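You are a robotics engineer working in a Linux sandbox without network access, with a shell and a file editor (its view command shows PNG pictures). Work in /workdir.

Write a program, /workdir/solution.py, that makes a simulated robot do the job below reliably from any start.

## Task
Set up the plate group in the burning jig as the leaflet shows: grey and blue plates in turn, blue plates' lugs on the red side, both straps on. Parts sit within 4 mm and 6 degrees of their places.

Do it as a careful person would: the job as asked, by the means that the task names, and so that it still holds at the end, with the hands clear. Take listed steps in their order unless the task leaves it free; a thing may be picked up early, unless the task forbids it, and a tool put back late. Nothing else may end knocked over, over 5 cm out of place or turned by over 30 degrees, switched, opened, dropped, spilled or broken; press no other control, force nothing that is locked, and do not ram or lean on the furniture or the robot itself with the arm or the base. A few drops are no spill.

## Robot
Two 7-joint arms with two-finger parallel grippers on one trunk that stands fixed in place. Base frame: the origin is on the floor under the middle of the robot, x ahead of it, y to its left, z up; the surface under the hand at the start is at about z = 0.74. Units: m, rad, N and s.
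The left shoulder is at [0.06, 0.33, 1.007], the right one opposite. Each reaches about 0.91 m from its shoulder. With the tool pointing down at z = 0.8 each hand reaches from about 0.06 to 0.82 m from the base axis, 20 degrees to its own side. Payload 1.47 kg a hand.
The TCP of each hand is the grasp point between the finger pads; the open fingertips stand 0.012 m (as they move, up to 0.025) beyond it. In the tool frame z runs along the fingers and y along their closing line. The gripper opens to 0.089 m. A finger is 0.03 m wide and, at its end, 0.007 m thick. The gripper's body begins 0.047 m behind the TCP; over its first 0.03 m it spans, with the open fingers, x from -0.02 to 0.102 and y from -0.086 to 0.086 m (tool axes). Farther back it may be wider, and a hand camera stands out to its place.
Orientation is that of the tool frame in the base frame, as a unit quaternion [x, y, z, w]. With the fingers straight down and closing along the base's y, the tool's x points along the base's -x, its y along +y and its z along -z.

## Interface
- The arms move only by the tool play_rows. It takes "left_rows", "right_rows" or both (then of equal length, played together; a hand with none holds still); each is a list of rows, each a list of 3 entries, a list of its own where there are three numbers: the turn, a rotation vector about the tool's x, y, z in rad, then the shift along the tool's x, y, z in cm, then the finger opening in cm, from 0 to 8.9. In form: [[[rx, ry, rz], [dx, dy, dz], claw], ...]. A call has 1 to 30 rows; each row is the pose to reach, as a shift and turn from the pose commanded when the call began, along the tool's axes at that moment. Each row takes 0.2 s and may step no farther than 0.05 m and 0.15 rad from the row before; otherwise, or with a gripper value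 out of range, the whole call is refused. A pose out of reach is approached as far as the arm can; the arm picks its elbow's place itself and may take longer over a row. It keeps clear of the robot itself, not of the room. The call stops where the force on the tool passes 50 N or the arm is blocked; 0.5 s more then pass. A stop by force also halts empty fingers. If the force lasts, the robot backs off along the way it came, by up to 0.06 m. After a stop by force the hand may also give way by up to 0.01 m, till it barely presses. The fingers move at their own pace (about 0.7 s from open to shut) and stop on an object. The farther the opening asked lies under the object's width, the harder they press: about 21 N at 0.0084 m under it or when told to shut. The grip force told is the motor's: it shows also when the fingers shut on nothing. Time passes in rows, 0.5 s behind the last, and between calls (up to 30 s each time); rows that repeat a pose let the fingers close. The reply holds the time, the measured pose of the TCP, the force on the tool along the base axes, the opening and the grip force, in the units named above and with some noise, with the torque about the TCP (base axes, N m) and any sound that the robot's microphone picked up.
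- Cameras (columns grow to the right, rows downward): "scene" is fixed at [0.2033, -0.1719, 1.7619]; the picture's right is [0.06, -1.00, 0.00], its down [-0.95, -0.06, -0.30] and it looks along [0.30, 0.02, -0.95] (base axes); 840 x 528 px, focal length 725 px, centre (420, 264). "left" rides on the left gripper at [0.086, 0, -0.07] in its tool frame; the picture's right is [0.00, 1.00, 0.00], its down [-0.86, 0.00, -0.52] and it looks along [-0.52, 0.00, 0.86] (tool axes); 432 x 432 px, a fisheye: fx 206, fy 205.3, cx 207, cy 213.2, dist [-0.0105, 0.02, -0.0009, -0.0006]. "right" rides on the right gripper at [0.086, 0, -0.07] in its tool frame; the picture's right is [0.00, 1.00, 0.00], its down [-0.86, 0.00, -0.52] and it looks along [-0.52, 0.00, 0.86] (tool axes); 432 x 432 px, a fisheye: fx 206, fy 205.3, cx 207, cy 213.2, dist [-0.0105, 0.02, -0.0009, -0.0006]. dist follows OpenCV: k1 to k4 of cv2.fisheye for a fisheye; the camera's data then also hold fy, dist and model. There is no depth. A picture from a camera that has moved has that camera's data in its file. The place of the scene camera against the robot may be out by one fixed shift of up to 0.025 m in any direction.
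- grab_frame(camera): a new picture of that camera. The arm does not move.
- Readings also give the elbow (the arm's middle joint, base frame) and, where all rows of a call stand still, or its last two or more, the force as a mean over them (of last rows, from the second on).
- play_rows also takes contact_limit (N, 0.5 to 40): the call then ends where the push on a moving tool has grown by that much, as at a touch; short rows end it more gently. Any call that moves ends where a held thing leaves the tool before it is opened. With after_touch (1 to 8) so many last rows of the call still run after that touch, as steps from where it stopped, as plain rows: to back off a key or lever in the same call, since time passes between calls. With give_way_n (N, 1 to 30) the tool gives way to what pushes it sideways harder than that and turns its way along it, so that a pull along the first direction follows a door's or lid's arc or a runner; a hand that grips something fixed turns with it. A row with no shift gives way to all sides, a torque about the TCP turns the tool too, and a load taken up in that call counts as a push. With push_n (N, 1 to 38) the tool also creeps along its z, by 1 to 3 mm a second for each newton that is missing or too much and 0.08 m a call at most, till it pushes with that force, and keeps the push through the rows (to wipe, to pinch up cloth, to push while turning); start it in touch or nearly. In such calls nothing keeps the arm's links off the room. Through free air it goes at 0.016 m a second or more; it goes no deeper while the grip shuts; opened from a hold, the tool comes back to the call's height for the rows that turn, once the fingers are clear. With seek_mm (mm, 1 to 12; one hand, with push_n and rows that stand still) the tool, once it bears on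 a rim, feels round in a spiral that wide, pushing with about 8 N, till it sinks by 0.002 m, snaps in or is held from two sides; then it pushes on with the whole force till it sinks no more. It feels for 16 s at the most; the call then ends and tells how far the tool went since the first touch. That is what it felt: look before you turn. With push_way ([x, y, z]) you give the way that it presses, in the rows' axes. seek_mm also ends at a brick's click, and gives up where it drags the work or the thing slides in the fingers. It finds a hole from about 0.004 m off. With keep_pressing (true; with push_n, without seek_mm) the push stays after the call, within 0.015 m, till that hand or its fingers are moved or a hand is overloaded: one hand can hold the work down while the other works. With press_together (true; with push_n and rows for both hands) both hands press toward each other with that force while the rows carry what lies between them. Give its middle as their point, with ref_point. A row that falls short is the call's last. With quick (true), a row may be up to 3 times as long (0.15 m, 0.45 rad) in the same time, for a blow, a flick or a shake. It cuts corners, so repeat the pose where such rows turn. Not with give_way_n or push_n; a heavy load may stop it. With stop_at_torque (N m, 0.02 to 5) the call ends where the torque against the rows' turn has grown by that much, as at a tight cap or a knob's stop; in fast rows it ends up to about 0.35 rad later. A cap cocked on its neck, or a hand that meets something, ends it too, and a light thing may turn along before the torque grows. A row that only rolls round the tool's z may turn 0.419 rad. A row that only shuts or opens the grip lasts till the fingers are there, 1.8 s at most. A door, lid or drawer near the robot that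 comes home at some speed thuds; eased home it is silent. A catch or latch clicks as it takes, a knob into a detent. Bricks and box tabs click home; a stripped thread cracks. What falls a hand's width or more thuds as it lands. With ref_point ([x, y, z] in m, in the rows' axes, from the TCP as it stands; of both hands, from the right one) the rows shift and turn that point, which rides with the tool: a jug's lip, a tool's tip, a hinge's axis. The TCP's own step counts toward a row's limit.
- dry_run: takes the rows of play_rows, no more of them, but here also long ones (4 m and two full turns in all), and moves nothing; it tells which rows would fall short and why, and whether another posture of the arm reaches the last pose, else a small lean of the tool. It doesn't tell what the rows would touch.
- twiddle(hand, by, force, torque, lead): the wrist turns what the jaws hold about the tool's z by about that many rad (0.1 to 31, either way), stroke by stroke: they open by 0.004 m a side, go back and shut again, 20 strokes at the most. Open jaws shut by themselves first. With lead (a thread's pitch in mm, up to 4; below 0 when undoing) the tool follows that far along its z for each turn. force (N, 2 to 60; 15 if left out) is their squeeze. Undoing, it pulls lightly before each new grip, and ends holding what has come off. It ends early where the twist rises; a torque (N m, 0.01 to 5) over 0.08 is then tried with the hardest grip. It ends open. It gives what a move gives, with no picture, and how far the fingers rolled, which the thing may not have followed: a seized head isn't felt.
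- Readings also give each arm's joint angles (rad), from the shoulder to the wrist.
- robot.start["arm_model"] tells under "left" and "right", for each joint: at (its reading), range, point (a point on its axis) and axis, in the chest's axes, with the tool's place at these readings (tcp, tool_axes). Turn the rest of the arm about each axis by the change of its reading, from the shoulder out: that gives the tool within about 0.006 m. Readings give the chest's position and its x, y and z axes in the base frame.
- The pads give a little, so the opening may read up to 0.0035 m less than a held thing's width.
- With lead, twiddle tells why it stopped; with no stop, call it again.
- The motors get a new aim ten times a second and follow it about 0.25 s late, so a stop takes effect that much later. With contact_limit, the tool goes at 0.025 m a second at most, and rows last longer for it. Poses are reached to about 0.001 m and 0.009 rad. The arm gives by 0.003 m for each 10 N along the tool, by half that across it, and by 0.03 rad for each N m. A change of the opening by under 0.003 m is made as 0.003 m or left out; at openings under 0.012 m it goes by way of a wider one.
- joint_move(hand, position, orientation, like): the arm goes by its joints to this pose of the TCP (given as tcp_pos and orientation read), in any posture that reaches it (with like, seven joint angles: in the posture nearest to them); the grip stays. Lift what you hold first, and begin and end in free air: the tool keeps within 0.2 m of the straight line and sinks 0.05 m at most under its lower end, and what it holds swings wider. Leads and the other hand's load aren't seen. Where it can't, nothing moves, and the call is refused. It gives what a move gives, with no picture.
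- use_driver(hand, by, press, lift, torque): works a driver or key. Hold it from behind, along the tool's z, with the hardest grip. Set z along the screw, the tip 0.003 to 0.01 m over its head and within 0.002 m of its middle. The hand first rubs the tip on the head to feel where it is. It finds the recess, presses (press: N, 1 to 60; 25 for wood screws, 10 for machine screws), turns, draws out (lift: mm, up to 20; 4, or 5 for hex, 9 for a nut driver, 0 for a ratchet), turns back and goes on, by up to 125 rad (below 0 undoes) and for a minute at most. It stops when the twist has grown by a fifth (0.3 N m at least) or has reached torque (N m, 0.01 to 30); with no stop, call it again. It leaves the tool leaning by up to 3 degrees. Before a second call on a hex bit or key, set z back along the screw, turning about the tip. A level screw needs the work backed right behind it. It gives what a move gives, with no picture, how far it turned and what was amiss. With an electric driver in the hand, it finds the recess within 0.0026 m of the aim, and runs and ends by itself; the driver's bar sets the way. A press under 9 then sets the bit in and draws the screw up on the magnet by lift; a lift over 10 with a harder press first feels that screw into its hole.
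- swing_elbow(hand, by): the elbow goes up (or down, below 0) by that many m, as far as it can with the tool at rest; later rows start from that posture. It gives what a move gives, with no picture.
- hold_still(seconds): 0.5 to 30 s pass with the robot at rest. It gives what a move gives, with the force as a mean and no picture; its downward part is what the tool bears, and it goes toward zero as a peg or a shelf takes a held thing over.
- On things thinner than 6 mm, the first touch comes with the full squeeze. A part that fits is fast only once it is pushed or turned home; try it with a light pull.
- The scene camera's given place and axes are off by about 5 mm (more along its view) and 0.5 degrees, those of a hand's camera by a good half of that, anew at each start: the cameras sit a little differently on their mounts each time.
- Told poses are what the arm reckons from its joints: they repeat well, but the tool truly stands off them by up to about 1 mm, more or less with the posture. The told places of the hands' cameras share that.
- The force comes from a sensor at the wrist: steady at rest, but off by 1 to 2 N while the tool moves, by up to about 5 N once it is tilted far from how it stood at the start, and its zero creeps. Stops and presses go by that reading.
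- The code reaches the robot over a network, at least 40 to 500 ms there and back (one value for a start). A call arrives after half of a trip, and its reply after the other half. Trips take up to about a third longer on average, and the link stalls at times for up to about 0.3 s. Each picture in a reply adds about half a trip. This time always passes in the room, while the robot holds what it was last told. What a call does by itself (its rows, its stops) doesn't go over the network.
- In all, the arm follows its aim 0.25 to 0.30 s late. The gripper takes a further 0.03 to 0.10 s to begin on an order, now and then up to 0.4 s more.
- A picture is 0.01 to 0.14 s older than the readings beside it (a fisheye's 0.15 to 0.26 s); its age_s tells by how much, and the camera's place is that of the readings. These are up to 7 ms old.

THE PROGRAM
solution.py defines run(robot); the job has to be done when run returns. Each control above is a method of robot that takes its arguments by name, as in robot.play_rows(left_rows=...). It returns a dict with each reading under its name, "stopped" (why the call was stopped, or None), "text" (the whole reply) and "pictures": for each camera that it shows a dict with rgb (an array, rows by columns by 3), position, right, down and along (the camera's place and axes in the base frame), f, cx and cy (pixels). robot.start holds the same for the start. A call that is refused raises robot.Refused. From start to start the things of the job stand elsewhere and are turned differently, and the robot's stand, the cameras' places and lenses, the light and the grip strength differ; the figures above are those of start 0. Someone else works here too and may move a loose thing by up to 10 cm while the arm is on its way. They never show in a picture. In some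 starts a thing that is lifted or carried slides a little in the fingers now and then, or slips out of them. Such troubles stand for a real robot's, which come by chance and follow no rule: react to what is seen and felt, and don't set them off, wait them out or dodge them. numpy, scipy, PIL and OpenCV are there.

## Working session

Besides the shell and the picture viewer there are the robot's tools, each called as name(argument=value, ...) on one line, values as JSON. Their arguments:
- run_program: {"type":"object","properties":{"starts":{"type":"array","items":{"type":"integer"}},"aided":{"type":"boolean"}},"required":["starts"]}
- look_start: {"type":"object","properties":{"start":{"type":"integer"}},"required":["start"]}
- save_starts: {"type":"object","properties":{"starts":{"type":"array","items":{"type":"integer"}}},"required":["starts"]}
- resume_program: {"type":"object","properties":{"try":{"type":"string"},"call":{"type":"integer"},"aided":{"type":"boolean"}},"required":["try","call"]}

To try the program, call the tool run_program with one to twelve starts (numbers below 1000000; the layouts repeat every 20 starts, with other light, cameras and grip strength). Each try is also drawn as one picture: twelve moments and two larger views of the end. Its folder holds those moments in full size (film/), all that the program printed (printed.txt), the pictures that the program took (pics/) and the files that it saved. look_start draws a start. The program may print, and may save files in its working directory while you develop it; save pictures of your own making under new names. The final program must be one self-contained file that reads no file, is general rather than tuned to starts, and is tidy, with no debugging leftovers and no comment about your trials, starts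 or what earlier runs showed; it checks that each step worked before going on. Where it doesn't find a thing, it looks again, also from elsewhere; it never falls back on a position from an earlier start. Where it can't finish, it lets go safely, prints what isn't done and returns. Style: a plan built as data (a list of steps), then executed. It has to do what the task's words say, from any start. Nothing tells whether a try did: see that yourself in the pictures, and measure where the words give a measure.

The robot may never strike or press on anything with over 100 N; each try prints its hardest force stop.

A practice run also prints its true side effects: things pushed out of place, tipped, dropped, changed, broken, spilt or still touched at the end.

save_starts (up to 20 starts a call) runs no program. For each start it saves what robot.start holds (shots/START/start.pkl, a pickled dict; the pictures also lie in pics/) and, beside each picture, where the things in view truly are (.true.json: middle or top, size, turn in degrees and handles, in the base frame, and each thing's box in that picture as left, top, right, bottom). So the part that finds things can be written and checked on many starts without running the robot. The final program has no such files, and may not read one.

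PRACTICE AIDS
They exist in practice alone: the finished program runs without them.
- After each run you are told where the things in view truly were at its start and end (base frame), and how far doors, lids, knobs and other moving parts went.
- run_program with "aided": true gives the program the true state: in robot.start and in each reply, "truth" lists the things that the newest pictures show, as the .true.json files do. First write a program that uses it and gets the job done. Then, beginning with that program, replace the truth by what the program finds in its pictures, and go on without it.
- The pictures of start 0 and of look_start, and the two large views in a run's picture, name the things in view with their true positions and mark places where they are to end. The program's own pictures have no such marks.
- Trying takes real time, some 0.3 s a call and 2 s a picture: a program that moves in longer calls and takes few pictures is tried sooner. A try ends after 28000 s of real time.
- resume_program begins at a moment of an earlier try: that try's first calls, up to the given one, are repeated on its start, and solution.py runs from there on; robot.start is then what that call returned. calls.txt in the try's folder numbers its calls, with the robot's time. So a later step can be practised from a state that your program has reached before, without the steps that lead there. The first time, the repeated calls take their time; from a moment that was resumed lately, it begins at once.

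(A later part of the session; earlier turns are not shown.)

```bash
cd /workdir && cat src/20_shapes.py src/50_parts.py; sed -n 250,262p src/60_job.py
```

```text
# ---------------------------------------------------------------- the things

# What a surface may look like beside the table: ranges of ln(R/G), ln(B/G) and ln(brightness),
# each less the table's own value.
LOOKS = {
    "paste": ((-0.26, -0.04), (-0.10, 0.28), (-2.4, 0.70)),
    "blue": ((-0.35, 0.02), (0.24, 1.50), (-1.8, 0.80)),
    "brown": ((-0.10, 0.40), (-0.50, 0.20), (-2.5, 0.40)),
    "lead": ((-0.35, -0.06), (0.10, 0.45), (-1.8, 0.70)),
    "shiny": ((-0.30, -0.03), (-0.02, 0.45), (-2.6, 0.70)),
    "black": ((-0.35, 0.00), (-0.04, 0.45), (-4.0, -0.20)),
    "red": ((0.45, 4.00), (-0.40, 0.90), (-2.4, 0.60)),
    "brass": ((-0.10, 0.30), (-2.00, -0.08), (-3.0, 0.80)),
    "cream": ((-0.26, -0.04), (-0.10, 0.28), (-0.85, 0.90)),
}
MATERIALS = list(LOOKS) + ["any"]
ANY = MATERIALS.index("any")


class Shape:
    """Boxes (material, x0, x1, y0, y1, z0, z1 in mm) with samples on their faces and edges.

    Boxes of "any" material only hide things and stand in the way. The first box is the broad
    one: samples round it count against a pose if they show its own colour. The telling boxes
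    set the thing apart from its likes and weigh more; the rounded ones have no edges.
    """

    def __init__(self, parts, step, telling=(), rounded=()):
        self.materials = np.array([MATERIALS.index(part[0]) for part in parts])
        self.boxes = boxes_mm([part[1:] for part in parts])
        self.middle = self.boxes[0].mean(0)
        spots = [(*spot, False) for spot in self._border_samples(self.boxes[0], self.materials[0], step)]
        edges = []
        for part, box, material in zip(parts, self.boxes, self.materials):
            if material != ANY:
                spots += [(*spot, part in telling) for spot in self._face_samples(box, material, step * (1 if part in telling else 3))]
            if material != ANY and part not in rounded:
                edges += [(*edge, part in telling) for edge in self._edge_samples(box, material, step)]
        self.spots, self.spot_normals, self.spot_materials, areas, self.telling_spots = map(np.array, zip(*spots))
        self.edges, self.edge_ways, *self.edge_normals, telling_edges = map(np.array, zip(*edges))
        weights = areas * np.where(self.telling_spots, 4, 1)
        self.spot_weights, self.edge_weights = weights / weights[weights > 0].sum(), np.where(telling_edges, 3, 1)

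    def _material_at(self, point):
        inside = ((point > self.boxes[:, 0]) & (point < self.boxes[:, 1])).all(1)
        return self.materials[inside.argmax()] if inside.any() else None

    @staticmethod
    def _along(box, axis, step):
        length = box[1, axis] - box[0, axis]
        count = max(1, round(length / step))
        return [np.eye(3)[axis] * length * ((i + 0.5) / count - 0.5) for i in range(count)]

    def _face_samples(self, box, material, step):
        size = box[1] - box[0]
        for axis, sign in itertools.product(range(3), (-1, 1)):
            normal = sign * np.eye(3)[axis]
            grid = [a + b for a in self._along(box, axis - 1, step) for b in self._along(box, axis - 2, step)]
            for offset in grid:
                point = box.mean(0) + normal * size / 2 + offset
                if self._material_at(point + 0.1 * MM * normal) is None:
                    yield point, normal, material, size[axis - 1] * size[axis - 2] / len(grid)

    def _border_samples(self, box, material, step):
        size = box[1] - box[0]
        thin = size.argmin()
        rim = [(box.mean(0) + sign * np.eye(3)[out] * size / 2 + offset, sign * np.eye(3)[out])
               for out, along in ((thin - 1, thin - 2), (thin - 2, thin - 1))
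               for sign in (-1, 1) for offset in self._along(box, along, 4 * step)]
        weight = size[thin - 1] * size[thin - 2] / len(rim)
        for (point, out), normal in itertools.product(rim, (np.eye(3)[thin], -np.eye(3)[thin])):
            yield point + out * (size[thin] + step) / 2, normal, material, -weight
            yield point - out * step / 2 + normal * size / 2, normal, material, weight

    def _edge_samples(self, box, material, step):
        for axis, sign_a, sign_b in itertools.product(range(3), (-1, 1), (-1, 1)):
            a, b = sign_a * np.eye(3)[axis - 1], sign_b * np.eye(3)[axis - 2]
            if box[1, axis] - box[0, axis] < 6 * MM:
                continue
            for offset in self._along(box, axis, step):
                point = box.mean(0) + (a + b) * (box[1] - box[0]) / 2 + offset
                *sides, across = (self._material_at(point + 0.1 * MM * way) for way in (a - b, b - a, a + b))
                flush = across is None and material in sides
                if None in sides and not flush and ANY not in (*sides, across):
                    yield point, np.eye(3)[axis], a, b


@dataclass(eq=False)
class Body:
    name: str
    shape: Shape
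    pose: np.ndarray = None

    @property
    def middle(self):
        return apply(self.pose, self.shape.middle)


def mirrored(material, x0, x1, y0, y1, z0, z1, x_signs=(-1, 1), y_signs=(1,)):
    return [(material, a * x0, a * x1, b * y0, b * y1, z0, z1) for a in x_signs for b in y_signs]


def plate_shape(face):
    """Origin in the middle of the lower edge, x toward the lug, z up."""
    lug = [("shiny", 24, 46, -2.5, 2.5, 111.5, 128), ("shiny", 30, 40, -1.5, 1.5, 128, 136)]
    return Shape(face + lug, 7 * MM, telling=lug)


def row_of(count, pitch):
    return (np.arange(count) - (count - 1) / 2) * pitch


def rack_parts(count):
    """Origin on the table under the middle, x along the slots."""
    end = row_of(count, 36)[-1] + 20
    parts = [("cream", -61.5, 61.5, -end, end, 0, 8)]
    for y in row_of(count, 36):
        parts += [("cream", -56.5, 56.5, y + side * 4, y + side * 8, 8, 31.5) for side in (-1, 1)]
        parts += mirrored("cream", 52, 56.5, y - 4, y + 4, 8, 31.5)
    return parts


def strap_shape(slots, tip):
    """Origin under the middle of the bar, x along the bar, z along the post."""
    end = 9 * slots + 1.5
    post = [("shiny", -7, 7, -7, 7, 9, 33), (tip, -7, 7, -7, 7, 33, 38)]
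    holes = [("brown", x - 3.5, x + 3.5, -7, 7, -0.01, 9.01) for x in row_of(slots, 18)]
    return Shape([("lead", -end, end, -12.5, 12.5, 0, 9), *post, *holes], 4 * MM, telling=post[1:], rounded=post)


# The jig's origin is on the table under its middle; x runs from the red wall to the black one.
JIG = Shape([("lead", -88, 88, -75, 75, 0, 10),
             ("red", -62, -53.7, -50, 50, 10, 81.5), ("black", 53.7, 62, -50, 50, 10, 81.5),
             *mirrored("brass", 39, 51, 39.7, 49.5, 10, 79.6, y_signs=(-1, 1)),
             *mirrored("any", 39, 51, -39.5, 39.5, 10, 79.6), *mirrored("any", 51.2, 53.7, -50, 50, 10, 79.6)], 8 * MM)
GREY_PLATE = plate_shape([("paste", -49.8, 49.8, -2.5, 2.5, 0, 111.5)])
BLUE_PLATE = plate_shape([("blue", -49.7, 49.7, -2.5, 2.5, 0, 107), ("brown", -48, 48, -2, 2, 107, 111.5)])
BLACK_STRAP = strap_shape(5, "black")
RED_STRAP = strap_shape(4, "red")
# The leaflet is a sloping board; its origin is the middle of the lower edge, and x runs up the slope.
LEAFLET = Shape([("cream", 0, 327, -210, 210, -2, 2),
                 *[("any", 0.73 * depth, 327 - 1.37 * depth, -205, 205, -depth, -3) for depth in (30, 70, 110)]], 20 * MM)
LEAFLET_SLOPE = 54 * DEG
# The fence stands aslant beside the right arm; its x points out of the cell.
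FENCE = Shape([("black", 0, 5, -1500, 1500, -740, -600), ("any", 0, 100, -1500, 1500, -600, 1300)], 500 * MM)
FENCE_FROM_JIG = turn(Z, -129.3 * DEG) @ shift(0.716)
NEAREST_FENCE = shift(z=TABLE) @ turn(Z, -129.3 * DEG) @ shift(0.465)  # till the jig is found
OFF_TABLE = Shape([("black", -900, -345, -900, 900, -30, -20), ("any", -900, -345, -900, 900, -20, -1)], 200 * MM)  # round the jig


def fingertip(opening):
    """How far the fingertips stand beyond the TCP."""
    return np.interp(opening, [0, 0.025, 0.05, 0.07, 0.089], [0.0245, 0.025, 0.023, 0.019, 0.012])


def hand_boxes(opening):
    """The hand in its tool frame: two pads, the rest of the fingers, body, wrist and camera."""
    half, tip = opening / 2 / MM, fingertip(opening) / MM
    fingers = [(-15, 15, half, half + 7, tip - 45, tip), (-10, 10, half, half + 13, tip - 45, tip - 7),
               (-18, 18, half, 54 + 0.72 * half, -50, tip - 36)]
    rows = [(x0, x1, side * y0, side * y1, z0, z1) for x0, x1, y0, y1, z0, z1 in fingers for side in (-1, 1)]
    return boxes_mm(rows + [(-36, 36, -55, 55, -150, -47), (-62, -35, -30, 30, -125, -68),
                            (-48, 48, -48, 48, -300, -150), (30, 115, -25, 25, -110, -50)])


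# ---------------------------------------------------------------- parts and grips

HALF_TURN = turn(Z, np.pi)
SLOT_PIVOT = shift(z=16 * MM)  # a plate leans in its slot about this height
PLAY = 14 * MM  # how much wider than a part the fingers open
EASE = 1.6 * MM  # an opening this much under a lug's width lets it turn in the grip


@dataclass(frozen=True, eq=False)
class Kind:
    """A kind of part. Its handle is the box by which it is set in: the lug or the post."""
    name: str
    shape: Shape
    handle: int
    is_plate: bool

    @property
    def handle_pose(self):
        return shift(*self.shape.boxes[self.handle].mean(0))


GREY = Kind("grey plate", GREY_PLATE, -2, True)
BLUE = Kind("blue plate", BLUE_PLATE, -2, True)
RED = Kind("red strap", RED_STRAP, 1, False)
BLACK = Kind("black strap", BLACK_STRAP, 1, False)


@dataclass(eq=False)
class Part(Body):
    kind: Kind = None
    goal: np.ndarray = None  # in the jig's frame
    sure: bool = False  # seen at its pose since it was last handled
    vain_tries: int = 0  # attempts in a row that left it where it lay


@dataclass(frozen=True, eq=False)
class Grips:
    """Tool poses in a part's frame that take it across one width, with a cost for the poorer ones."""
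    width: float
    by_handle: bool
    holds: np.ndarray
    costs: np.ndarray


def plate_goal(slot):
    """Slots count from the left, seen from the red wall. Every other plate has its lug on the red side."""
    return shift(0, (36 - 9 * slot) * MM, 10 * MM) @ turn(Z, np.pi * slot)


def strap_goal(kind):
    return shift((-35 if kind is RED else 35) * MM, 0, 138 * MM) @ turn(Z, np.pi / 2)


def holds_round(frames, width, leans, offsets, depths):
    """Tool poses that come down the frames' z and close along their y, varied in degrees and mm."""
    variants = np.array([turn(X, np.pi) @ turn(Y, lean * DEG) @ shift(offset * MM, 0, depth * MM - fingertip(width))
                         for lean in leans for offset in offsets for depth in depths])
    return (np.array(frames)[:, None] @ variants).reshape(-1, 4, 4)


def under_pads(box, holds):
    """Points that fill the box, and for each hold which of them lie between the pads."""
    points = np.random.default_rng(0).uniform(*box, (300, 3))
    x, _, z = (inv(holds)[:, :3] @ np.c_[points, np.ones(300)].T).transpose(1, 0, 2)
    return points, (np.abs(x) < 15 * MM) & (z < fingertip(0))


@lru_cache(maxsize=None)
def handle_grips(kind):
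    if kind.is_plate:
        width, yaws, most, offsets, depths = 22 * MM, (-90, 90), 90, range(-16, 17, 2), range(-1, 10)
    else:
        width, yaws, most, offsets, depths = 16 * MM, range(0, 360, 30), 130, (-8, -4, 0, 4, 8), range(0, 13, 2)
    frames = [kind.handle_pose @ turn(Z, yaw * DEG) for yaw in yaws]
    holds = holds_round(frames, width, range(-most, most + 1, 10), offsets, depths)
    cover = under_pads(kind.shape.boxes[kind.handle], holds)[1].mean(1)
    gap = np.minimum(*(box_gaps(holds, hand_boxes(opening), kind.shape.boxes[:kind.handle]) for opening in (width, width + PLAY)))
    off_middle = np.abs(inv(holds)[:, 0] @ kind.handle_pose[:, 3])
    costs = -2 * np.sqrt(cover) + 0.4 * lean_of(holds) + 10 * off_middle + 0.2 * np.abs(holds[:, 1, 1]) + tightness(gap)
    usable = (cover > 0.25) & (gap > 0.6 * MM)
    return Grips(width, True, holds[usable], costs[usable])


@lru_cache(maxsize=None)
def rim_grips(kind):
    """Grips on the broad box, good only for getting a part out of a corner."""
    middle, size = kind.shape.middle, np.ptp(kind.shape.boxes[0], axis=0)
    result = []
    for across in np.eye(3)[size < 0.03]:
        width, (a, b) = size @ across, np.eye(3)[across == 0]
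        frames = [twist(np.r_[middle + out * np.maximum(size / 2 - 0.012, 0) + along * share * size,
                              Rotation.from_matrix(np.c_[np.cross(across, out), across, out]).as_rotvec()])
                  for out, along in ((a, b), (-a, b), (b, a), (-b, a)) for share in (-0.36, -0.18, 0, 0.18, 0.36)]
        holds = holds_round([*frames, *frames @ HALF_TURN], width, range(-45, 46, 15), [0], (0, 4, 8, 12))
        tips = holds[:, :3] @ [0, 0, fingertip(width), 1]
        usable = box_gaps(holds, hand_boxes(width + 2 * MM), kind.shape.boxes) > 0.5 * MM
        result.append(Grips(width, False, holds[usable], 1 + 15 * norm(tips - middle, axis=1)[usable]))
    return result


def straight_holds(holds):
    """The holds from straight above that the holds on a lug turn into when the plate is stood up."""
    return np.array([tool_pose([35 * MM, 0, 115 * MM + fingertip(0)], yaw * DEG) for yaw in (-90, 90)])[(holds[..., 0, 1] > 0) * 1]


def swing(plate, hold):
    """The poses of a plate and the holds on it as it turns upright about its lug's outer corner.

    The fingers slide deeper only once it is steep enough not to skid on the table.
    """
    points, held = under_pads(plate.shape.boxes[plate.kind.handle], hold[None])
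    points = points[held[0]] if held.any() else points
    pivot = shift(*points.mean(0)[:2], points[:, 2].max() - MM)
    upright = placed(turn(Z, heading(plate.pose[:3, 0])), *plate.pose[:3, 3])
    shares = np.minimum(np.arange(1, 31) / 22, 1)[:, None]
    poses = plate.pose @ twist(shares * untwist(inv(plate.pose) @ upright))
    poses[:, 2, 3] -= lowest(poses, plate.shape.boxes)
    holds = about(pivot, twist(shares * untwist(straight_holds(hold) @ inv(hold)) * [0, 0, 0, 1, 1, 1])) @ hold
    steep = np.cumsum(tilt(poses) < 10 * DEG)
    holds[:, 2, 3] -= steep / steep[-1] * ((holds[-1] - straight_holds(hold))[2, 3] + 2.5 * MM)
    return poses, holds


def tightness(gaps):
    """0 for gaps of 4 mm and more, rising to 1 for none."""
    return np.clip(1 - gaps / (4 * MM), 0, 1) ** 2


def table_grid(low, high, step, yaws):
    return twist([[x, y, TABLE, 0, 0, yaw * DEG] for x in np.arange(low[0], high[0], step)
                  for y in np.arange(low[1], high[1], step) for yaw in yaws])


def level_pivot(body):
    """A pivot in the body's middle that has the table's axes."""
    return inv(body.pose) @ shift(*body.middle)


def slot_stances(pose, most):
    """The poses that a plate takes as it leans to and fro in a slot, by up to so many degrees."""
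    return pose @ about(SLOT_PIVOT, twist(np.outer(range(-most, most + 1, 2), [0, 0, 0, DEG, 0, 0])))


def resting_guesses(shape, views, point, count=30000):
    """Random poses, many of them square to the table, round spots where the views show the shape's colour."""
    random = np.random.default_rng(0)
    spots = np.r_[point[:2], TABLE] + random.uniform((-0.25, -0.25, 0), (0.25, 0.25, 0.17), (10 * count, 3))
    votes = sum(view.colour_at(spots, shape.materials[0]) for view in views)
    spots = spots[np.argsort(-votes)[:int(1.5e5 * np.prod(np.sort(np.ptp(shape.boxes[0], axis=0))[1:]))]]
    square = Rotation.from_rotvec(np.outer(random.uniform(0, np.pi, count), Z)) * Rotation.create_group("O")[np.arange(count) % 24]
    rotations = np.vstack([square.as_rotvec(), Rotation.random(count, random).as_rotvec()])
    poses = twist(np.c_[random.normal(random.choice(spots, 2 * count), 0.008), rotations]) @ shift(*-shape.middle)
    heights = lowest(poses, shape.boxes[:1])
    poses[:, 2, 3] -= np.where(random.random(2 * count) < 0.3, heights, np.minimum(heights, 0))
    return poses


def resting_gaps(poses, shape, bodies):
    """How far the shape is from the table and the bodies; below 0 where its broad box pierces them."""
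    gaps = [lowest(poses, shape.boxes)]
    for body in bodies:
        solid = body.shape.boxes[:1] if isinstance(body, Part) else body.shape.boxes[body.shape.materials != ANY]
        local = inv(body.pose) @ poses
        gaps += [box_gaps(local, shape.boxes[:1], solid), box_gaps(local, shape.boxes, body.shape.boxes).clip(0)]
    return np.min(gaps, 0)


def look_alikes(kind):
    """Turns of a part that leave its broad box nearly as it was."""
    if kind.is_plate:
        turns = [turn(Y, quarter * np.pi / 2) @ turn(Z, half * np.pi) for quarter in range(4) for half in range(2)]
    else:
        turns = [turn(X, eighth * np.pi / 4) for eighth in range(8)]
    return about(shift(*kind.shape.middle), np.array(turns))


        return None

    def best_slide(self, part):
        """The shifts of the freest slide over the table, if possible of one after which the part can be taken."""
        start, others = part.pose, self.arm.obstacles(part)
        ways = [turn(Z, yaw * DEG)[:3, 0] * length for length in (0.05, 0.1) for yaw in range(0, 360, 30)]
        slides = np.array([twist(np.outer(np.linspace(0, 1, 23)[1:], np.r_[way, 0, 0, 0])) for way in ways])
        rooms = np.array([clearance(slide @ start, part.shape.boxes, others) for slide in slides])
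        order = np.argsort(-rooms.sum(1))[2 * part.vain_tries:]

        def helps(index):
            part.pose = slides[index, -1] @ start
            return rooms[index].min() >= min(rooms[index, 0], 3 * MM) > -3 * MM and any(self.choices(part))
```

```bash
cd /workdir && cat src/10_geometry.py src/40_arm.py
```

```text
"""Set up a battery plate group in the burning jig.

Every thing on the bench is a model made of boxes. The hand cameras find the models' poses by
colour and edges, and the same boxes serve to plan grips and paths. Each part goes through one
loop: look for it, take it, measure it in the hand, set it in, look again.
"""
import itertools
from collections import defaultdict
from contextlib import suppress
from dataclasses import dataclass
from functools import lru_cache

import cv2
import numpy as np
from numpy.linalg import inv, norm
from scipy.spatial.transform import Rotation

MM = 1e-3
DEG = np.pi / 180
TABLE = 0.74
BENCH = np.array([[0.22, -0.72], [0.85, 0.45]])  # the stretch of table that is searched
X, Y, Z = np.eye(3)


class Trouble(Exception):
    """An action did not have the result that it was meant to have."""


# ---------------------------------------------------------------- poses and boxes

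def twist(vectors):
    """The 4 x 4 poses for vectors of shift (3) and rotation (3)."""
    vectors = np.asarray(vectors, float)
    flat = vectors.reshape(-1, 6)
    poses = np.tile(np.eye(4), (len(flat), 1, 1))
    poses[:, :3, 3] = flat[:, :3]
    poses[:, :3, :3] = Rotation.from_rotvec(flat[:, 3:]).as_matrix()
    return poses.reshape(vectors.shape[:-1] + (4, 4))


def untwist(pose):
    return np.r_[pose[:3, 3], Rotation.from_matrix(pose[:3, :3]).as_rotvec()]


def shift(x=0.0, y=0.0, z=0.0):
    pose = np.eye(4)
    pose[:3, 3] = x, y, z
    return pose


def turn(axis, angle):
    return twist(np.r_[0, 0, 0, np.multiply(axis, angle)])


def about(pivot, motion):
    """The motion, taken along and about the axes of the pivot's pose."""
    return pivot @ motion @ inv(pivot)


def placed(pose, x=None, y=None, z=None):
    """The pose with the given coordinates of its position replaced."""
    result = pose.copy()
    result[:3, 3] = [old if new is None else new for old, new in zip(pose[:3, 3], (x, y, z))]
    return result


def apply(pose, points):
    return np.asarray(points) @ pose[:3, :3].T + pose[:3, 3]


def unit(vectors):
    return vectors / np.maximum(norm(vectors, axis=-1, keepdims=True), 1e-12)


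def wrap(angle):
    return (angle + np.pi) % (2 * np.pi) - np.pi


def heading(vector):
    return np.arctan2(vector[..., 1], vector[..., 0])


def tilt(poses):
    """The angle between the z axis and the vertical."""
    return np.arccos(np.clip(poses[..., 2, 2], -1, 1))


def lean_of(tools):
    """The angle between the fingers and straight down."""
    return np.pi - tilt(tools)


def spread(x=0, y=0, z=0, rx=0, ry=0, rz=0):
    """How far a pose may be out, given in mm and degrees along the thing's own axes."""
    return np.r_[np.multiply([x, y, z], MM), np.multiply([rx, ry, rz], DEG)]


def ray_entry(eye, ways, boxes):
    """For each ray and box, the multiple of the ray's way at which it enters; inf for a miss."""
    near, far = -np.inf, np.inf
    for axis in range(3):
        scale = 1 / np.where(np.abs(ways[:, axis]) < 1e-9, 1e-9, ways[:, axis])[:, None]
        low, high = (scale * (boxes[:, side, axis] - eye[axis]) for side in (0, 1))
        near = np.maximum(near, np.minimum(low, high))
        far = np.minimum(far, np.maximum(low, high))
    return np.where((near < far) & (near > 0), near, np.inf)


def box_gaps(poses, moving, fixed):
    """For each pose of the moving boxes, a lower bound of their distance from the fixed ones."""
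    rotations = poses[:, :3, :3]
    own = rotations.transpose(0, 2, 1)
    crossed = np.cross(own[:, :, None], np.eye(3)).reshape(-1, 9, 3)
    crossed[norm(crossed, axis=2) < 1e-3] = X
    axes = np.concatenate([np.broadcast_to(np.eye(3), own.shape), own, unit(crossed)], 1)
    axes = axes.transpose(0, 2, 1)
    middles = (moving.mean(1) @ own + poses[:, None, :3, 3]) @ axes
    apart = np.abs(middles[:, :, None] - (fixed.mean(1) @ axes)[:, None])
    apart -= (np.ptp(moving, axis=1) / 2 @ np.abs(own @ axes))[:, :, None]
    apart -= (np.ptp(fixed, axis=1) / 2 @ np.abs(axes))[:, None]
    return apart.max(3).min((1, 2))


def corners(boxes):
    picks = np.array(list(itertools.product((0, 1), repeat=3)))
    return boxes[:, picks, np.arange(3)].reshape(-1, 3)


def lowest(poses, boxes):
    """The height of the boxes' lowest corner over the table."""
    return (poses[..., 2, :3] @ corners(boxes).T).min(-1) + poses[..., 2, 3] - TABLE


def clearance(poses, boxes, bodies):
    """For each pose of the boxes, their distance from the nearest of the bodies, up to 5 cm."""
    gaps = np.full(len(poses), 0.05)
    for body in bodies:
        local = inv(body.pose) @ poses
        near = box_gaps(local, hull(boxes), hull(body.shape.boxes)) < gaps
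        if near.any():
            gaps[near] = np.minimum(gaps[near], box_gaps(local[near], boxes, body.shape.boxes))
    return gaps


def hull(boxes):
    return np.array([[boxes[:, 0].min(0), boxes[:, 1].max(0)]])


def boxes_mm(rows):
    """Boxes as (low corner, high corner) from rows of x0, x1, y0, y1, z0, z1 in mm."""
    return np.sort(np.array(rows, float).reshape(-1, 3, 2), 2).transpose(0, 2, 1) * MM


def grown(boxes, by):
    return boxes + np.array([[-by], [by]])


# ---------------------------------------------------------------- moving

OPEN = 0.089
UPPER_ARM, FOREARM, WRIST_BACK = 0.298, 0.351, 0.247
ELBOW_BULK = 0.055  # the radius of the elbow's housing, and half the distance between its two ends
ELBOW_ROOM = 0.025
MOST_ROLL = 2.62
ROWS_PER_CALL = 30


def tool_pose(position, yaw, lean=(0, 0, 0)):
    """Fingers down with the camera standing off toward yaw, then leant by a rotation vector."""
    return twist(np.r_[position, lean]) @ turn(Z, yaw) @ turn(X, np.pi)


def yaw_and_lean(pose):
    lean = unit(np.cross(-Z, pose[:3, 2])) * lean_of(pose)
    return heading(Rotation.from_rotvec(-lean).apply(pose[:3, 0])), lean


class Chain:
    """An arm's joints. Like the robot, it follows a path by the least turn of them."""

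    def __init__(self, start, side):
        model, chest = start["arm_model"][side], np.array(start["chest axes"])
        self.angles, self.axes = np.array(model["at"]), model["axis"] @ chest
        self.points = [*model["point"], model["tcp"]] @ chest + start["chest position"]

    def joints(self, angles):
        """A point on each joint's axis and the TCP; the axes."""
        points, axes = self.points.copy(), self.axes.copy()
        rotations = Rotation.from_rotvec(self.axes * (angles - self.angles)[:, None]).as_matrix()
        for joint in reversed(range(7)):
            points[joint:] = (points[joint:] - self.points[joint]) @ rotations[joint].T + self.points[joint]
            axes[joint:] = axes[joint:] @ rotations[joint].T
        return points, axes

    def elbows(self, angles, poses):
        """For each of the poses, beginning with that of the angles, the two ends and the back of the elbow."""
        for before, after in zip([poses[0], *poses], poses):
            step = np.r_[(after - before)[:3, 3], untwist(after @ inv(before))[3:]]
            change = np.zeros(7)
            for _ in range(2):
                points, axes = self.joints(angles + change / 2)
                change = np.linalg.pinv(np.c_[np.cross(axes, points[7] - points[:7]), axes].T, 0.01) @ step
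            angles = angles + change
            points, axes = self.joints(angles)
            yield points[[3, 3, 2]] + ELBOW_BULK * np.array([axes[3], -axes[3], -axes[2]])


class Arm:
    """One arm with its gripper and camera. It moves clear of the fence and the other known bodies."""

    def __init__(self, robot, side, bodies, fence):
        self.robot, self.side, self.bodies, self.fence = robot, side, bodies, fence
        self.sign = 1 if side == "left" else -1
        self.chain = Chain(robot.start, side)
        self.shoulder = self.chain.points[1]
        self._read(robot.start)
        self.opening, self.shut_to = self.gap, None
        self.told_mount = self.mount = inv(self.pose) @ camera_pose(robot.start["pictures"][side])
        self.load, self.in_hand = None, None

    def _read(self, reply):
        rotation = Rotation.from_quat(reply[self.side + "_orientation"])
        self.pose = twist(np.r_[reply[self.side + "_tcp_pos"], rotation.as_rotvec()])
        self.gap = reply[self.side + "_finger_gap"]
        self.force = np.array(reply[self.side + "_contact_force"])
        self.elbow = reply[self.side + "_elbow"] - self.shoulder
        self.angles = np.array(reply[self.side + "_joint angles"])
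        self.roll = self.sign * self.angles[6]

    def obstacles(self, *ignored):
        return [body for body in self.bodies if body.pose is not None and body not in (self.load, *ignored)]

    def bearing(self, points):
        return heading(points - self.shoulder)

    def _wrist(self, poses):
        return poses[..., :3, 3] - WRIST_BACK * poses[..., :3, 2]

    def _from_fence(self, points):
        return (self.fence.pose[:3, 3] - points) @ self.fence.pose[:3, 0]

    def _stretch(self, poses):
        """The way from the shoulder to the forearm's end, and its direction across the fingers."""
        arm, along = self._wrist(poses) - self.shoulder, poses[..., :3, 2]
        outward = unit(arm - along * (arm * along).sum(-1, keepdims=True))
        return arm - 0.076 * outward, outward

    def _raised_elbow(self, poses):
        """How far the raised elbow would stand ahead of the shoulder, and how far from the fence."""
        arm = self._stretch(poses)[0]
        length, ahead = norm(arm, axis=-1), unit(arm * (X + Y))
        bend = np.arccos(np.clip((UPPER_ARM ** 2 + length ** 2 - FOREARM ** 2) / (2 * UPPER_ARM * length), -1, 1))
        forward = UPPER_ARM * np.cos(np.arcsin(arm[..., 2] / length) + bend)
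        elbow = self.shoulder + (forward[..., None] - 0.02) * ahead + 0.13 * self.sign * np.cross(Z, ahead)
        return forward, self._from_fence(elbow) - ELBOW_BULK

    def reaches(self, poses):
        """Whether the wrist is within the arm's length, the elbow off the fence and the last joint in range."""
        (arm, outward), (forward, gap) = self._stretch(poses), self._raised_elbow(poses)
        length = norm(arm, axis=-1)
        return ((0.16 < length) & (length < 0.635) & (np.abs(heading(arm)) < 75 * DEG) & (forward > -0.2)
                & (gap > ELBOW_ROOM) & ((poses[..., :3, 0] * outward).sum(-1) > np.cos(MOST_ROLL)))

    def raise_elbow(self):
        with suppress(self.robot.Refused):
            self._read(self.robot.swing_elbow(hand=self.side, by=0.3))

    def keep_elbow_up(self):
        """The elbow creeps sideways from move to move."""
        if abs(self.elbow @ unit(np.cross(Z, self._wrist(self.pose) - self.shoulder))) > 0.1:
            self.raise_elbow()

    def _rows_off_fence(self, poses, room):
        """How many of the poses the arm can run through before its elbow has less than that room."""
        gaps = self._from_fence(np.array(list(self.chain.elbows(self.angles, [self.pose, *poses])))).min(1) - ELBOW_BULK
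        _GAP[0] = min(_GAP[0], (round(gaps[0], 3), _N[0]))  #DEV
        return np.argmax(np.r_[gaps[1:] < min(room, gaps[0] - 2 * MM), True])

    def room(self, poses, opening=None, ignored=()):
        """For each pose, the distance of the hand and its load from the table and the bodies."""
        boxes, others = hand_boxes(self.gap if opening is None else opening), self.obstacles(*ignored)
        gaps = [lowest(poses, boxes), clearance(poses, boxes, others)]
        if self.load and self.load not in ignored:
            carried, boxes = poses @ self.in_hand, self.load.shape.boxes
            gaps += [lowest(carried, boxes), clearance(carried, boxes, others)]
        return np.min(gaps, 0)

    def path(self, waypoints, step):
        """Poses a row apart through the waypoints, turning the way that the last joint allows."""
        def state(pose, roll):
            yaw, lean = yaw_and_lean(pose)
            middle = self.bearing(self._wrist(pose)) + roll
            return np.r_[pose[:3, 3], middle + wrap(yaw - middle), lean]

        states = [state(self.pose, self.roll)]
        for waypoint in waypoints:
            first, last = states[-1], state(waypoint, 0)
            count = max(norm((last - first)[:3]) / step, (abs(last[3] - first[3]) + norm((last - first)[4:])) / 0.14)
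            states += list(np.linspace(first, last, int(count) + 2)[1:])
        return np.array([tool_pose(values[:3], values[3], values[4:]) for values in states[1:]])

    def _rows(self, poses):
        rows, rotation = [], np.zeros(3)
        claw = self.opening if self.shut_to is None else self.shut_to
        for pose in poses:
            travel, short = np.split(untwist(inv(self.pose) @ pose), 2)
            rotation = min(short, short - 2 * np.pi * unit(short), key=lambda vector: norm(vector - rotation))
            rows.append([rotation.tolist(), (100 * travel).tolist(), min(100 * claw, 8.9)])
        return rows

    def can_follow(self, poses):
        rows = self._rows(poses[::-1][::len(poses) // ROWS_PER_CALL + 1][::-1])
        return "fall short" not in self.robot.dry_run(**{self.side + "_rows": rows})["text"]

    def play(self, poses, **options):
        """Run through the poses, with halts to raise the elbow where need be; False where the robot stopped short."""
        while len(poses):
            part = poses[:ROWS_PER_CALL]
            if self._rows_off_fence(part, ELBOW_ROOM) < len(part):
                self.raise_elbow()
                part = part[:self._rows_off_fence(part, 0.6 * ELBOW_ROOM)]
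                print("   elbow halt", len(part), len(poses))  #DEV
            if not len(part):
                return False
            poses = poses[len(part):]
            reply = self.robot.play_rows(**{self.side + "_rows": self._rows(part)}, **options)
            self._read(reply)
            if self.load:
                load = self.load
                load.pose = self.pose @ self.in_hand
                if self.gap < 1.5 * MM or "left the tool" in (reply["stopped"] or ""):
                    self.load = None
                    raise Trouble(f"the {load.name} slipped out of the fingers")
            if reply["stopped"] or norm(self.pose[:3, 3] - part[-1][:3, 3]) > 8 * MM:
                return False
        return True

    def move(self, *waypoints, step=0.035):
        """Go straight through the waypoints and come to rest."""
        if not self.play(self.path([*waypoints, waypoints[-1]], step)):
            raise Trouble(f"the {self.side} hand was stopped on its way")

    def feel(self, *waypoints, limit, step=4 * MM):
        """Go slowly through the waypoints; True where a touch of that many newtons ended it."""
        return not self.play(self.path(waypoints, step), contact_limit=limit)

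    def squeeze(self, to=0.0):
        self.shut_to = to
        self.play(self.pose[None])

    def release(self, back=0.045):
        self.load = None
        self.squeeze(None)
        self.play(self.path([self.pose @ shift(z=-back)], 0.015))

    def _routes(self, goal):
        """Simple routes to the goal as lists of waypoints, the lowest first."""
        for rise in np.arange(0, 0.3, 0.03):
            first, last = (placed(end, z=max(self.pose[2, 3], goal[2, 3]) + rise) for end in (self.pose, goal))
            ramp, back = shift(*0.3 * (last - first)[:3, 3]), shift(x=-0.1)
            for way in ([first, last], [ramp @ first, last], [first, inv(ramp) @ last],
                        [first, back @ first, back @ last, last],
                        [first, placed(first, *last[:3, 3]), last], [first, placed(last, *first[:3, 3]), last]):
                yield [*way, goal]

    def route(self, goal, via):
        """The first route to the goal on which hand, load and elbow keep clear of everything, or None."""
        ends = np.array([self.pose, goal])
        opening = self.gap if self.load else max(self.gap, self.opening)
        margin = min(15 * MM, self.room(ends, opening).min() - MM)
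        elbow_margin = min(ELBOW_ROOM, self._raised_elbow(ends)[1].min()) - 3 * MM

        def is_clear(route):
            poses = self.path(route, 0.04)
            return self.room(self.path(route, 0.01), opening).min() >= margin and (
                self._raised_elbow(poses)[1].min() >= elbow_margin or self._rows_off_fence(poses, ELBOW_ROOM) == len(poses))

        clear = itertools.islice(filter(is_clear, [[*via, goal], *self._routes(goal)]), 4)
        return next((route for route in clear if self.can_follow(self.path(route, 0.05))), None)

    def try_go(self, goal, via=()):
        self.keep_elbow_up()
        route = self.route(goal, via)
        if route:
            self.move(*route)
        return bool(route)

    def go(self, goal, via=()):
        if not self.try_go(goal, via):
            raise Trouble(f"the {self.side} hand has no clear way")

    def look(self):
        picture = self.robot.grab_frame(camera=self.side)["pictures"][self.side]
        tool = placed(camera_pose(picture) @ inv(self.told_mount), *self.pose[:3, 3])
        return View(picture, tool, self.mount, self.gap)

    def viewpoints(self, point, distance, roll, leans):
        """Reachable, clear poses with the camera aimed at the point, the most upright first."""
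        bearing = self.bearing(point)
        aim = self.mount[:3, :3] @ unit(np.array([0, -0.1, 1]))
        outward = np.array([np.sin(bearing), -np.cos(bearing), 0])
        poses = np.array([tool_pose(point, bearing + roll * DEG, outward * lean * DEG)
                          @ shift(*(-self.mount[:3, 3] - aim * (distance + more)))
                          for more in (0, 0.04, 0.08, 0.14) for lean in leans])
        return poses[self.reaches(poses) & (self.room(poses, OPEN) > 0.025)]

    def look_round(self, point, distance, rolls, leans=(0, 12, -12, 24, -24, 36, -36, 48)):
        """Pictures of the point with the wrist at each of the rolls (degrees) that can be had."""
        self.opening = OPEN
        if abs(rolls[-1] * DEG - self.roll) < abs(rolls[0] * DEG - self.roll):
            rolls = rolls[::-1]
        return [self.look() for roll in rolls
                if any(self.try_go(pose) for pose in self.viewpoints(point, distance, roll, leans)[:3])]
```

```bash
cd /workdir && cat dev/build.py dev/dbg.py dev/ed.py dev/sum.sh; ls dev; cat /tmp/py; cat dev/harness.py 2>/dev/null | head -150
```

```text
import glob,sys
src=''.join(open(f).read() for f in sorted(glob.glob('/workdir/src/*.py')))
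open('/workdir/dev/sol.py','w').write(src+'''
def fmt(T): return None if T is None else np.r_[T[:3,3]*1e3,Rotation.from_matrix(T[:3,:3]).as_euler('ZYX',degrees=True)[::-1]].round(1).tolist()
def truth(*a): return ''
_GAP=[(9,0)]; _N=[0]
''')
if len(sys.argv)>1:
    if sys.argv[1]!='final':
        src+='\n\nOPTIONS=dict(%s)\n'%','.join(a for a in sys.argv[2:])+open('/workdir/dev/harness.py').read()
        if sys.argv[1]!='dev': src+=open(sys.argv[1]).read()
    else: src=''.join(l for l in src.splitlines(True) if '#DEV' not in l)
    open('/workdir/solution.py','w').write(src)
import sys,pickle,glob,json,time; sys.path.insert(0,'/workdir/dev')
from sol import *
from cam import sheet,load
np.set_printoptions(suppress=True,precision=2,linewidth=200)
MOUNT0=shift(0.0863,0,-0.0702); MOUNT0[:3,:3]=Rotation.from_euler('ZXY',[90,-31.12,0],degrees=True).as_matrix()
def mkview(p,mount=MOUNT0,tcp=None,gap=None):
    T=camera_pose(p)@inv(MOUNT0); T[:3,3]=p['tcp'] if tcp is None else tcp
    return View(p,T,mount,p['gap'] if gap is None else gap)
def overlay(v,items,k=2,mask=False,crop=None):
    im=v.rgb.copy()
    if mask: im[~v.usable.reshape(v.lens.size)]+=(0,50,0)
    im=cv2.resize(np.clip(im,0,255).astype(np.uint8),None,fx=k,fy=k,interpolation=cv2.INTER_CUBIC)
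    for n,(sh,T) in enumerate(items):
        P=np.vstack([sh.edges+sh.edge_ways*d*MM for d in (-1.5,0,1.5)])
        s=v.shows(sh,T,P)
        for u in (v.lens.pixels(apply(inv(v.camera)@T,P[s]))+.5)*k-.5:
            x,y=int(round(u[0])),int(round(u[1]))
            if 0<=x<im.shape[1] and 0<=y<im.shape[0]: im[y,x]=[(0,255,0),(255,0,255),(0,255,255)][n%3]
    if crop is not None:
        c=(v.lens.pixels(apply(inv(v.camera),crop[0]))*k).astype(int); h=crop[1]//2
        c=np.clip(c,h,im.shape[0]-h); im=im[c[1]-h:c[1]+h,c[0]-h:c[0]+h]
    return im
def fmt(T): return np.r_[T[:3,3]*1e3,Rotation.from_matrix(T[:3,:3]).as_euler('ZYX',degrees=True)[::-1]].round(1)
def views(run,idx=None,mount=None):
    D=pickle.load(open(f'/workdir/runs/{run}/views.pkl','rb')); out=[]
    for i in (range(len(D)) if idx is None else idx):
        d=D[i]; (f,fy),(cx,cy),k=d['lens']
        v=View(dict(rgb=d['rgb'],f=f,fy=fy,cx=cx,cy=cy,dist=k),d['tool'],d['mount'] if mount is None else mount,d['gap']); v.d=d; v.n=i; out.append(v)
    return out
def edge_report(shape,fits,minn=15):
    acc={}
    for P,V in fits:
        for v in V:
            seen,n,off,c=sight_edges(shape,P,v,2.0); pts=shape.edges[seen]; L=inv(v.camera)@P
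            uv=v.lens.pixels(apply(L,pts)); J=np.stack([((v.lens.pixels(apply(L,pts+MM*a))-uv)*n).sum(1) for a in np.eye(3)],1)
            for p,w,j,o,cc in zip(pts,shape.edge_ways[seen],J,off,c):
                key=tuple('*' if w[i] else round(float(p[i])*1e3,1) for i in range(3)); acc.setdefault(key,[]).append((*j,o,cc))
    for key,a in acc.items():
        a=np.array(a); ok=a[:,4]>9
        if len(a)<minn: continue
        J,o=a[ok,:3],a[ok,3]; d=np.zeros(3)
        for _ in range(5):
            w=1/(1+((o-J@d)/.4)**2); d=np.linalg.solve((J.T*w)@J+np.eye(3)*(0.02*len(o)+.1),(J.T*w)@o)
        print(key,len(a),'ok%.2f'%ok.mean(),'c%d'%np.median(a[:,4]),d.round(1),'mad%.2f'%np.median(np.abs(o-J@d)) if ok.any() else '')
KINDS={k.name:k for k in (GREY,BLUE,RED,BLACK)}
_SH={'fence':FENCE,'edge of the table':OFF_TABLE,'jig':JIG,'leaflet':LEAFLET,'blue plate rack':Shape(rack_parts(4),14*MM),'grey plate rack':Shape(rack_parts(5),14*MM)}
def job_at(v):
    J=Job.__new__(Job)
    J.bodies=[Part(n,KINDS[n].shape,P,KINDS[n]) if n in KINDS else Body(n,_SH[n],P) for n,P in v.d['bodies']]
    N={b.name:b for b in J.bodies}; J.jig,J.leaflet=N.get('jig'),N.get('leaflet')
    J.load=None if v.d['load'] is None else J.bodies[v.d['load']]
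    if J.jig and 'edge of the table' not in N: J.bodies.append(Body('edge',OFF_TABLE,J.jig.pose))
    return J
def true_of(v,part,T=None):
    key={'grey':'pasted','blue':'envel','red ':'red-t','blac':'black-'}[part.name[:4]]
    c=apply(part.pose if T is None else T,hull(part.shape.boxes)[0].mean(0)); C=[t for t in v.d['truth'] if t['name'].startswith(key)]
    t=min(C,key=lambda t:norm(t['centre']-c)); return ((t['centre']-c)*1e3).round(1),t
class FakeRobot:
    class Refused(Exception): pass
    def __init__(s,n=0): s.start=pickle.load(open(f'/workdir/shots/{n}/start.pkl','rb'))
    def dry_run(s,**k): return dict(text='')
    def swing_elbow(s,**k): raise s.Refused()
def with_arms(J,v=None,n=0):
    R=FakeRobot(n); J.fence=[b for b in J.bodies if b.name=='fence'][0]
    J.right,J.left=(Arm(R,side,J.bodies,J.fence) for side in ('right','left')); J.arm=J.right
    if v is not None: J.right.pose=v.tool; J.right.gap=J.right.opening=v.d['gap']; J.right.roll=wrap(yaw_and_lean(v.tool)[0]-J.right.bearing(J.right._wrist(v.tool)))
    return J
import glob
def sub(*pairs):
    for a,b in zip(pairs[::2],pairs[1::2]):
        hits=[p for p in glob.glob('/workdir/src/*.py') if a in open(p).read()]
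        assert len(hits)==1,(len(hits),a)
        s=open(hits[0]).read(); open(hits[0],'w').write(s.replace(a,b))
def between(a,b,new):
    hits=[p for p in glob.glob('/workdir/src/*.py') if a in open(p).read()]
    assert len(hits)==1,(len(hits),a)
    s=open(hits[0]).read(); i=s.index(a); j=s.index(b,i+1) if b else len(s); open(hits[0],'w').write(s[:i]+new+s[j:])
#!/bin/bash
for f in /workdir/runs/$1_start*; do echo == $(basename $f) $(grep -c " take " $f/log.txt) takes; grep -E "Trying|HEARD|Letting|Stopped|CRASH|elbow|DROP|STOP|dragged" $f/log.txt | grep -v "held thing left" | cut -d']' -f2- | sed -e 's/DROP \([a-z]* [a-z]*\).*/DROP \1/' -e 's/np.float64//' -e 's/dragged.*/dragged/'| cut -c1-110 | sort | uniq -c; done
build.py
cam.py
dbg.py
ed.py
ev.py
exp1.py
exp2.py
exp3.py
exp4.py
harness.py
lib0.py
lib1.py
sol.py
su.sh
sum.sh
vis0.py
#!/bin/bash
cd /workdir; PYTHONPATH=/workdir/dev:$PYTHONPATH exec python "$@"
import pickle as _pk, builtins as _b, traceback as _tb, time as _time
_LOG=[]; _CLK=[0]; _TRUTH=[None]
def print(*a):
    with open('log.txt','a') as f: _b.print(f'[{_CLK[0]:.0f}|{_N[0]}|v{len(_VIEWS)}]',*a,file=f)
np.set_printoptions(suppress=True,precision=2,linewidth=200)
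import warnings; warnings.simplefilter('ignore')
def fmt(T): return None if T is None else np.r_[T[:3,3]*1e3,Rotation.from_matrix(T[:3,:3]).as_euler('ZYX',degrees=True)[::-1]].round(1).tolist()
_GAP=[(9,0)]; _N=[0]; _EL=[(0,0)]; _VIEWS=[]
class _Spy:
    def __init__(s,r):
        s._r=r; s.start=dict(r.start); s.Refused=r.Refused; s.start['pictures']=dict(s.start.get('pictures') or {})
        for c in ('left','right'):
            if c not in s.start['pictures']: s.start['pictures'][c]=r.grab_frame(camera=c)['pictures'][c]
    def __getattr__(s,name):
        f=getattr(s._r,name)
        def g(**k):
            r=f(**k); _N[0]+=1
            _CLK[0]=r.get('clock',_CLK[0])
            if 'right_elbow' in r: _EL[0]=max(_EL[0],(round((r['right_elbow'][0]-.06)*-.63+(r['right_elbow'][1]+.33)*-.77,3),_N[0]))
            if r.get('truth'): _TRUTH[0]=r['truth']
            if 'heard' in r.get('text',''): print('   HEARD',[l for l in r['text'].split('\n') if 'heard' in l])
            if r.get('stopped') and 'as much as was asked' not in r['stopped']: print('   STOP',r['stopped'][:120])
            return r
        return g
def truth(part,T):
    if not _TRUTH[0] or T is None or not isinstance(part,Part): return ''
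    key={'grey':'pasted','blue':'envel','red ':'red-t','blac':'black-'}[part.name[:4]]
    c=apply(T,hull(part.shape.boxes)[0].mean(0)); C=[t for t in _TRUTH[0] if t['name'].startswith(key)]
    if not C: return ''
    t=min(C,key=lambda t:norm(t['centre']-c))
    return f"TRUE {((t['centre']-c)*1e3).round(1)} y{t['yaw']:.0f} t{t['tilt']}"
_look=Arm.look
def _look2(s):
    v=_look(s); v.n=len(_VIEWS)
    _VIEWS.append(dict(rgb=v.rgb.astype(np.uint8),lens=(v.lens.focal,tuple(np.add(v.lens.centre,.5)),v.lens.dist),tool=v.tool,mount=v.mount,gap=s.gap,side=s.side,truth=_TRUTH[0],t=_CLK[0],call=_N[0],
        bodies=[(b.name,None if b.pose is None else b.pose.copy()) for b in s.bodies],load=s.load and s.bodies.index(s.load)))
    return v
Arm.look=_look2
_play=Arm.play; _RNG=[None]; _DROP={}
def _play2(s,poses,**o):
    if s.load and OPTIONS.get('drop') and s.side=='right':
        fn=[f.name for f in _tb.extract_stack()]
        if _RNG[0] is None: _RNG[0]=np.random.default_rng(int(abs(s.mount[0,3])*1e7)+OPTIONS.get('seed',0))
        R=_RNG[0]
        if s.load not in _DROP: _DROP[s.load]=R.choice(3,p=OPTIONS.get('p',(.55,.35,.1))) if R.random()<OPTIONS['drop'] else -1
        if 'set_in' in fn:
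            _DROP[s.load]-=1
            if _DROP[s.load]==-1:
                k=int(R.integers(len(poses))); rows=s._rows(poses[:k+4]); load=s.load
                if len(rows)>30: _play(s,poses[:k-10]); poses=poses[k-10:]; k=10; rows=s._rows(poses[:k+4])
                for r in rows[k:]: r[2]=100*s.gap+.6
                s._read(s.robot.play_rows(right_rows=rows)); load.pose=s.pose@s.in_hand; s.load=None
                print('DROP',load.name,fmt(load.pose))
                raise Trouble('induced drop')
    return _play(s,poses,**o)
Arm.play=_play2
if 'steps' in OPTIONS: PLAN[:]=[PLAN[i] for i in OPTIONS['steps']]
_run=globals().get('run')
def run(robot):
    t=_time.time()
    try: globals().get('experiment',_run)(_Spy(robot))
    except Exception: print('CRASH',_tb.format_exc())
    print('elbow',_EL,_GAP,'real',round(_time.time()-t),'cpu',round(_time.process_time()))
    _pk.dump(_VIEWS,open('views.pkl','wb'))
if 'attempts' in OPTIONS: ATTEMPTS=OPTIONS['attempts']
```

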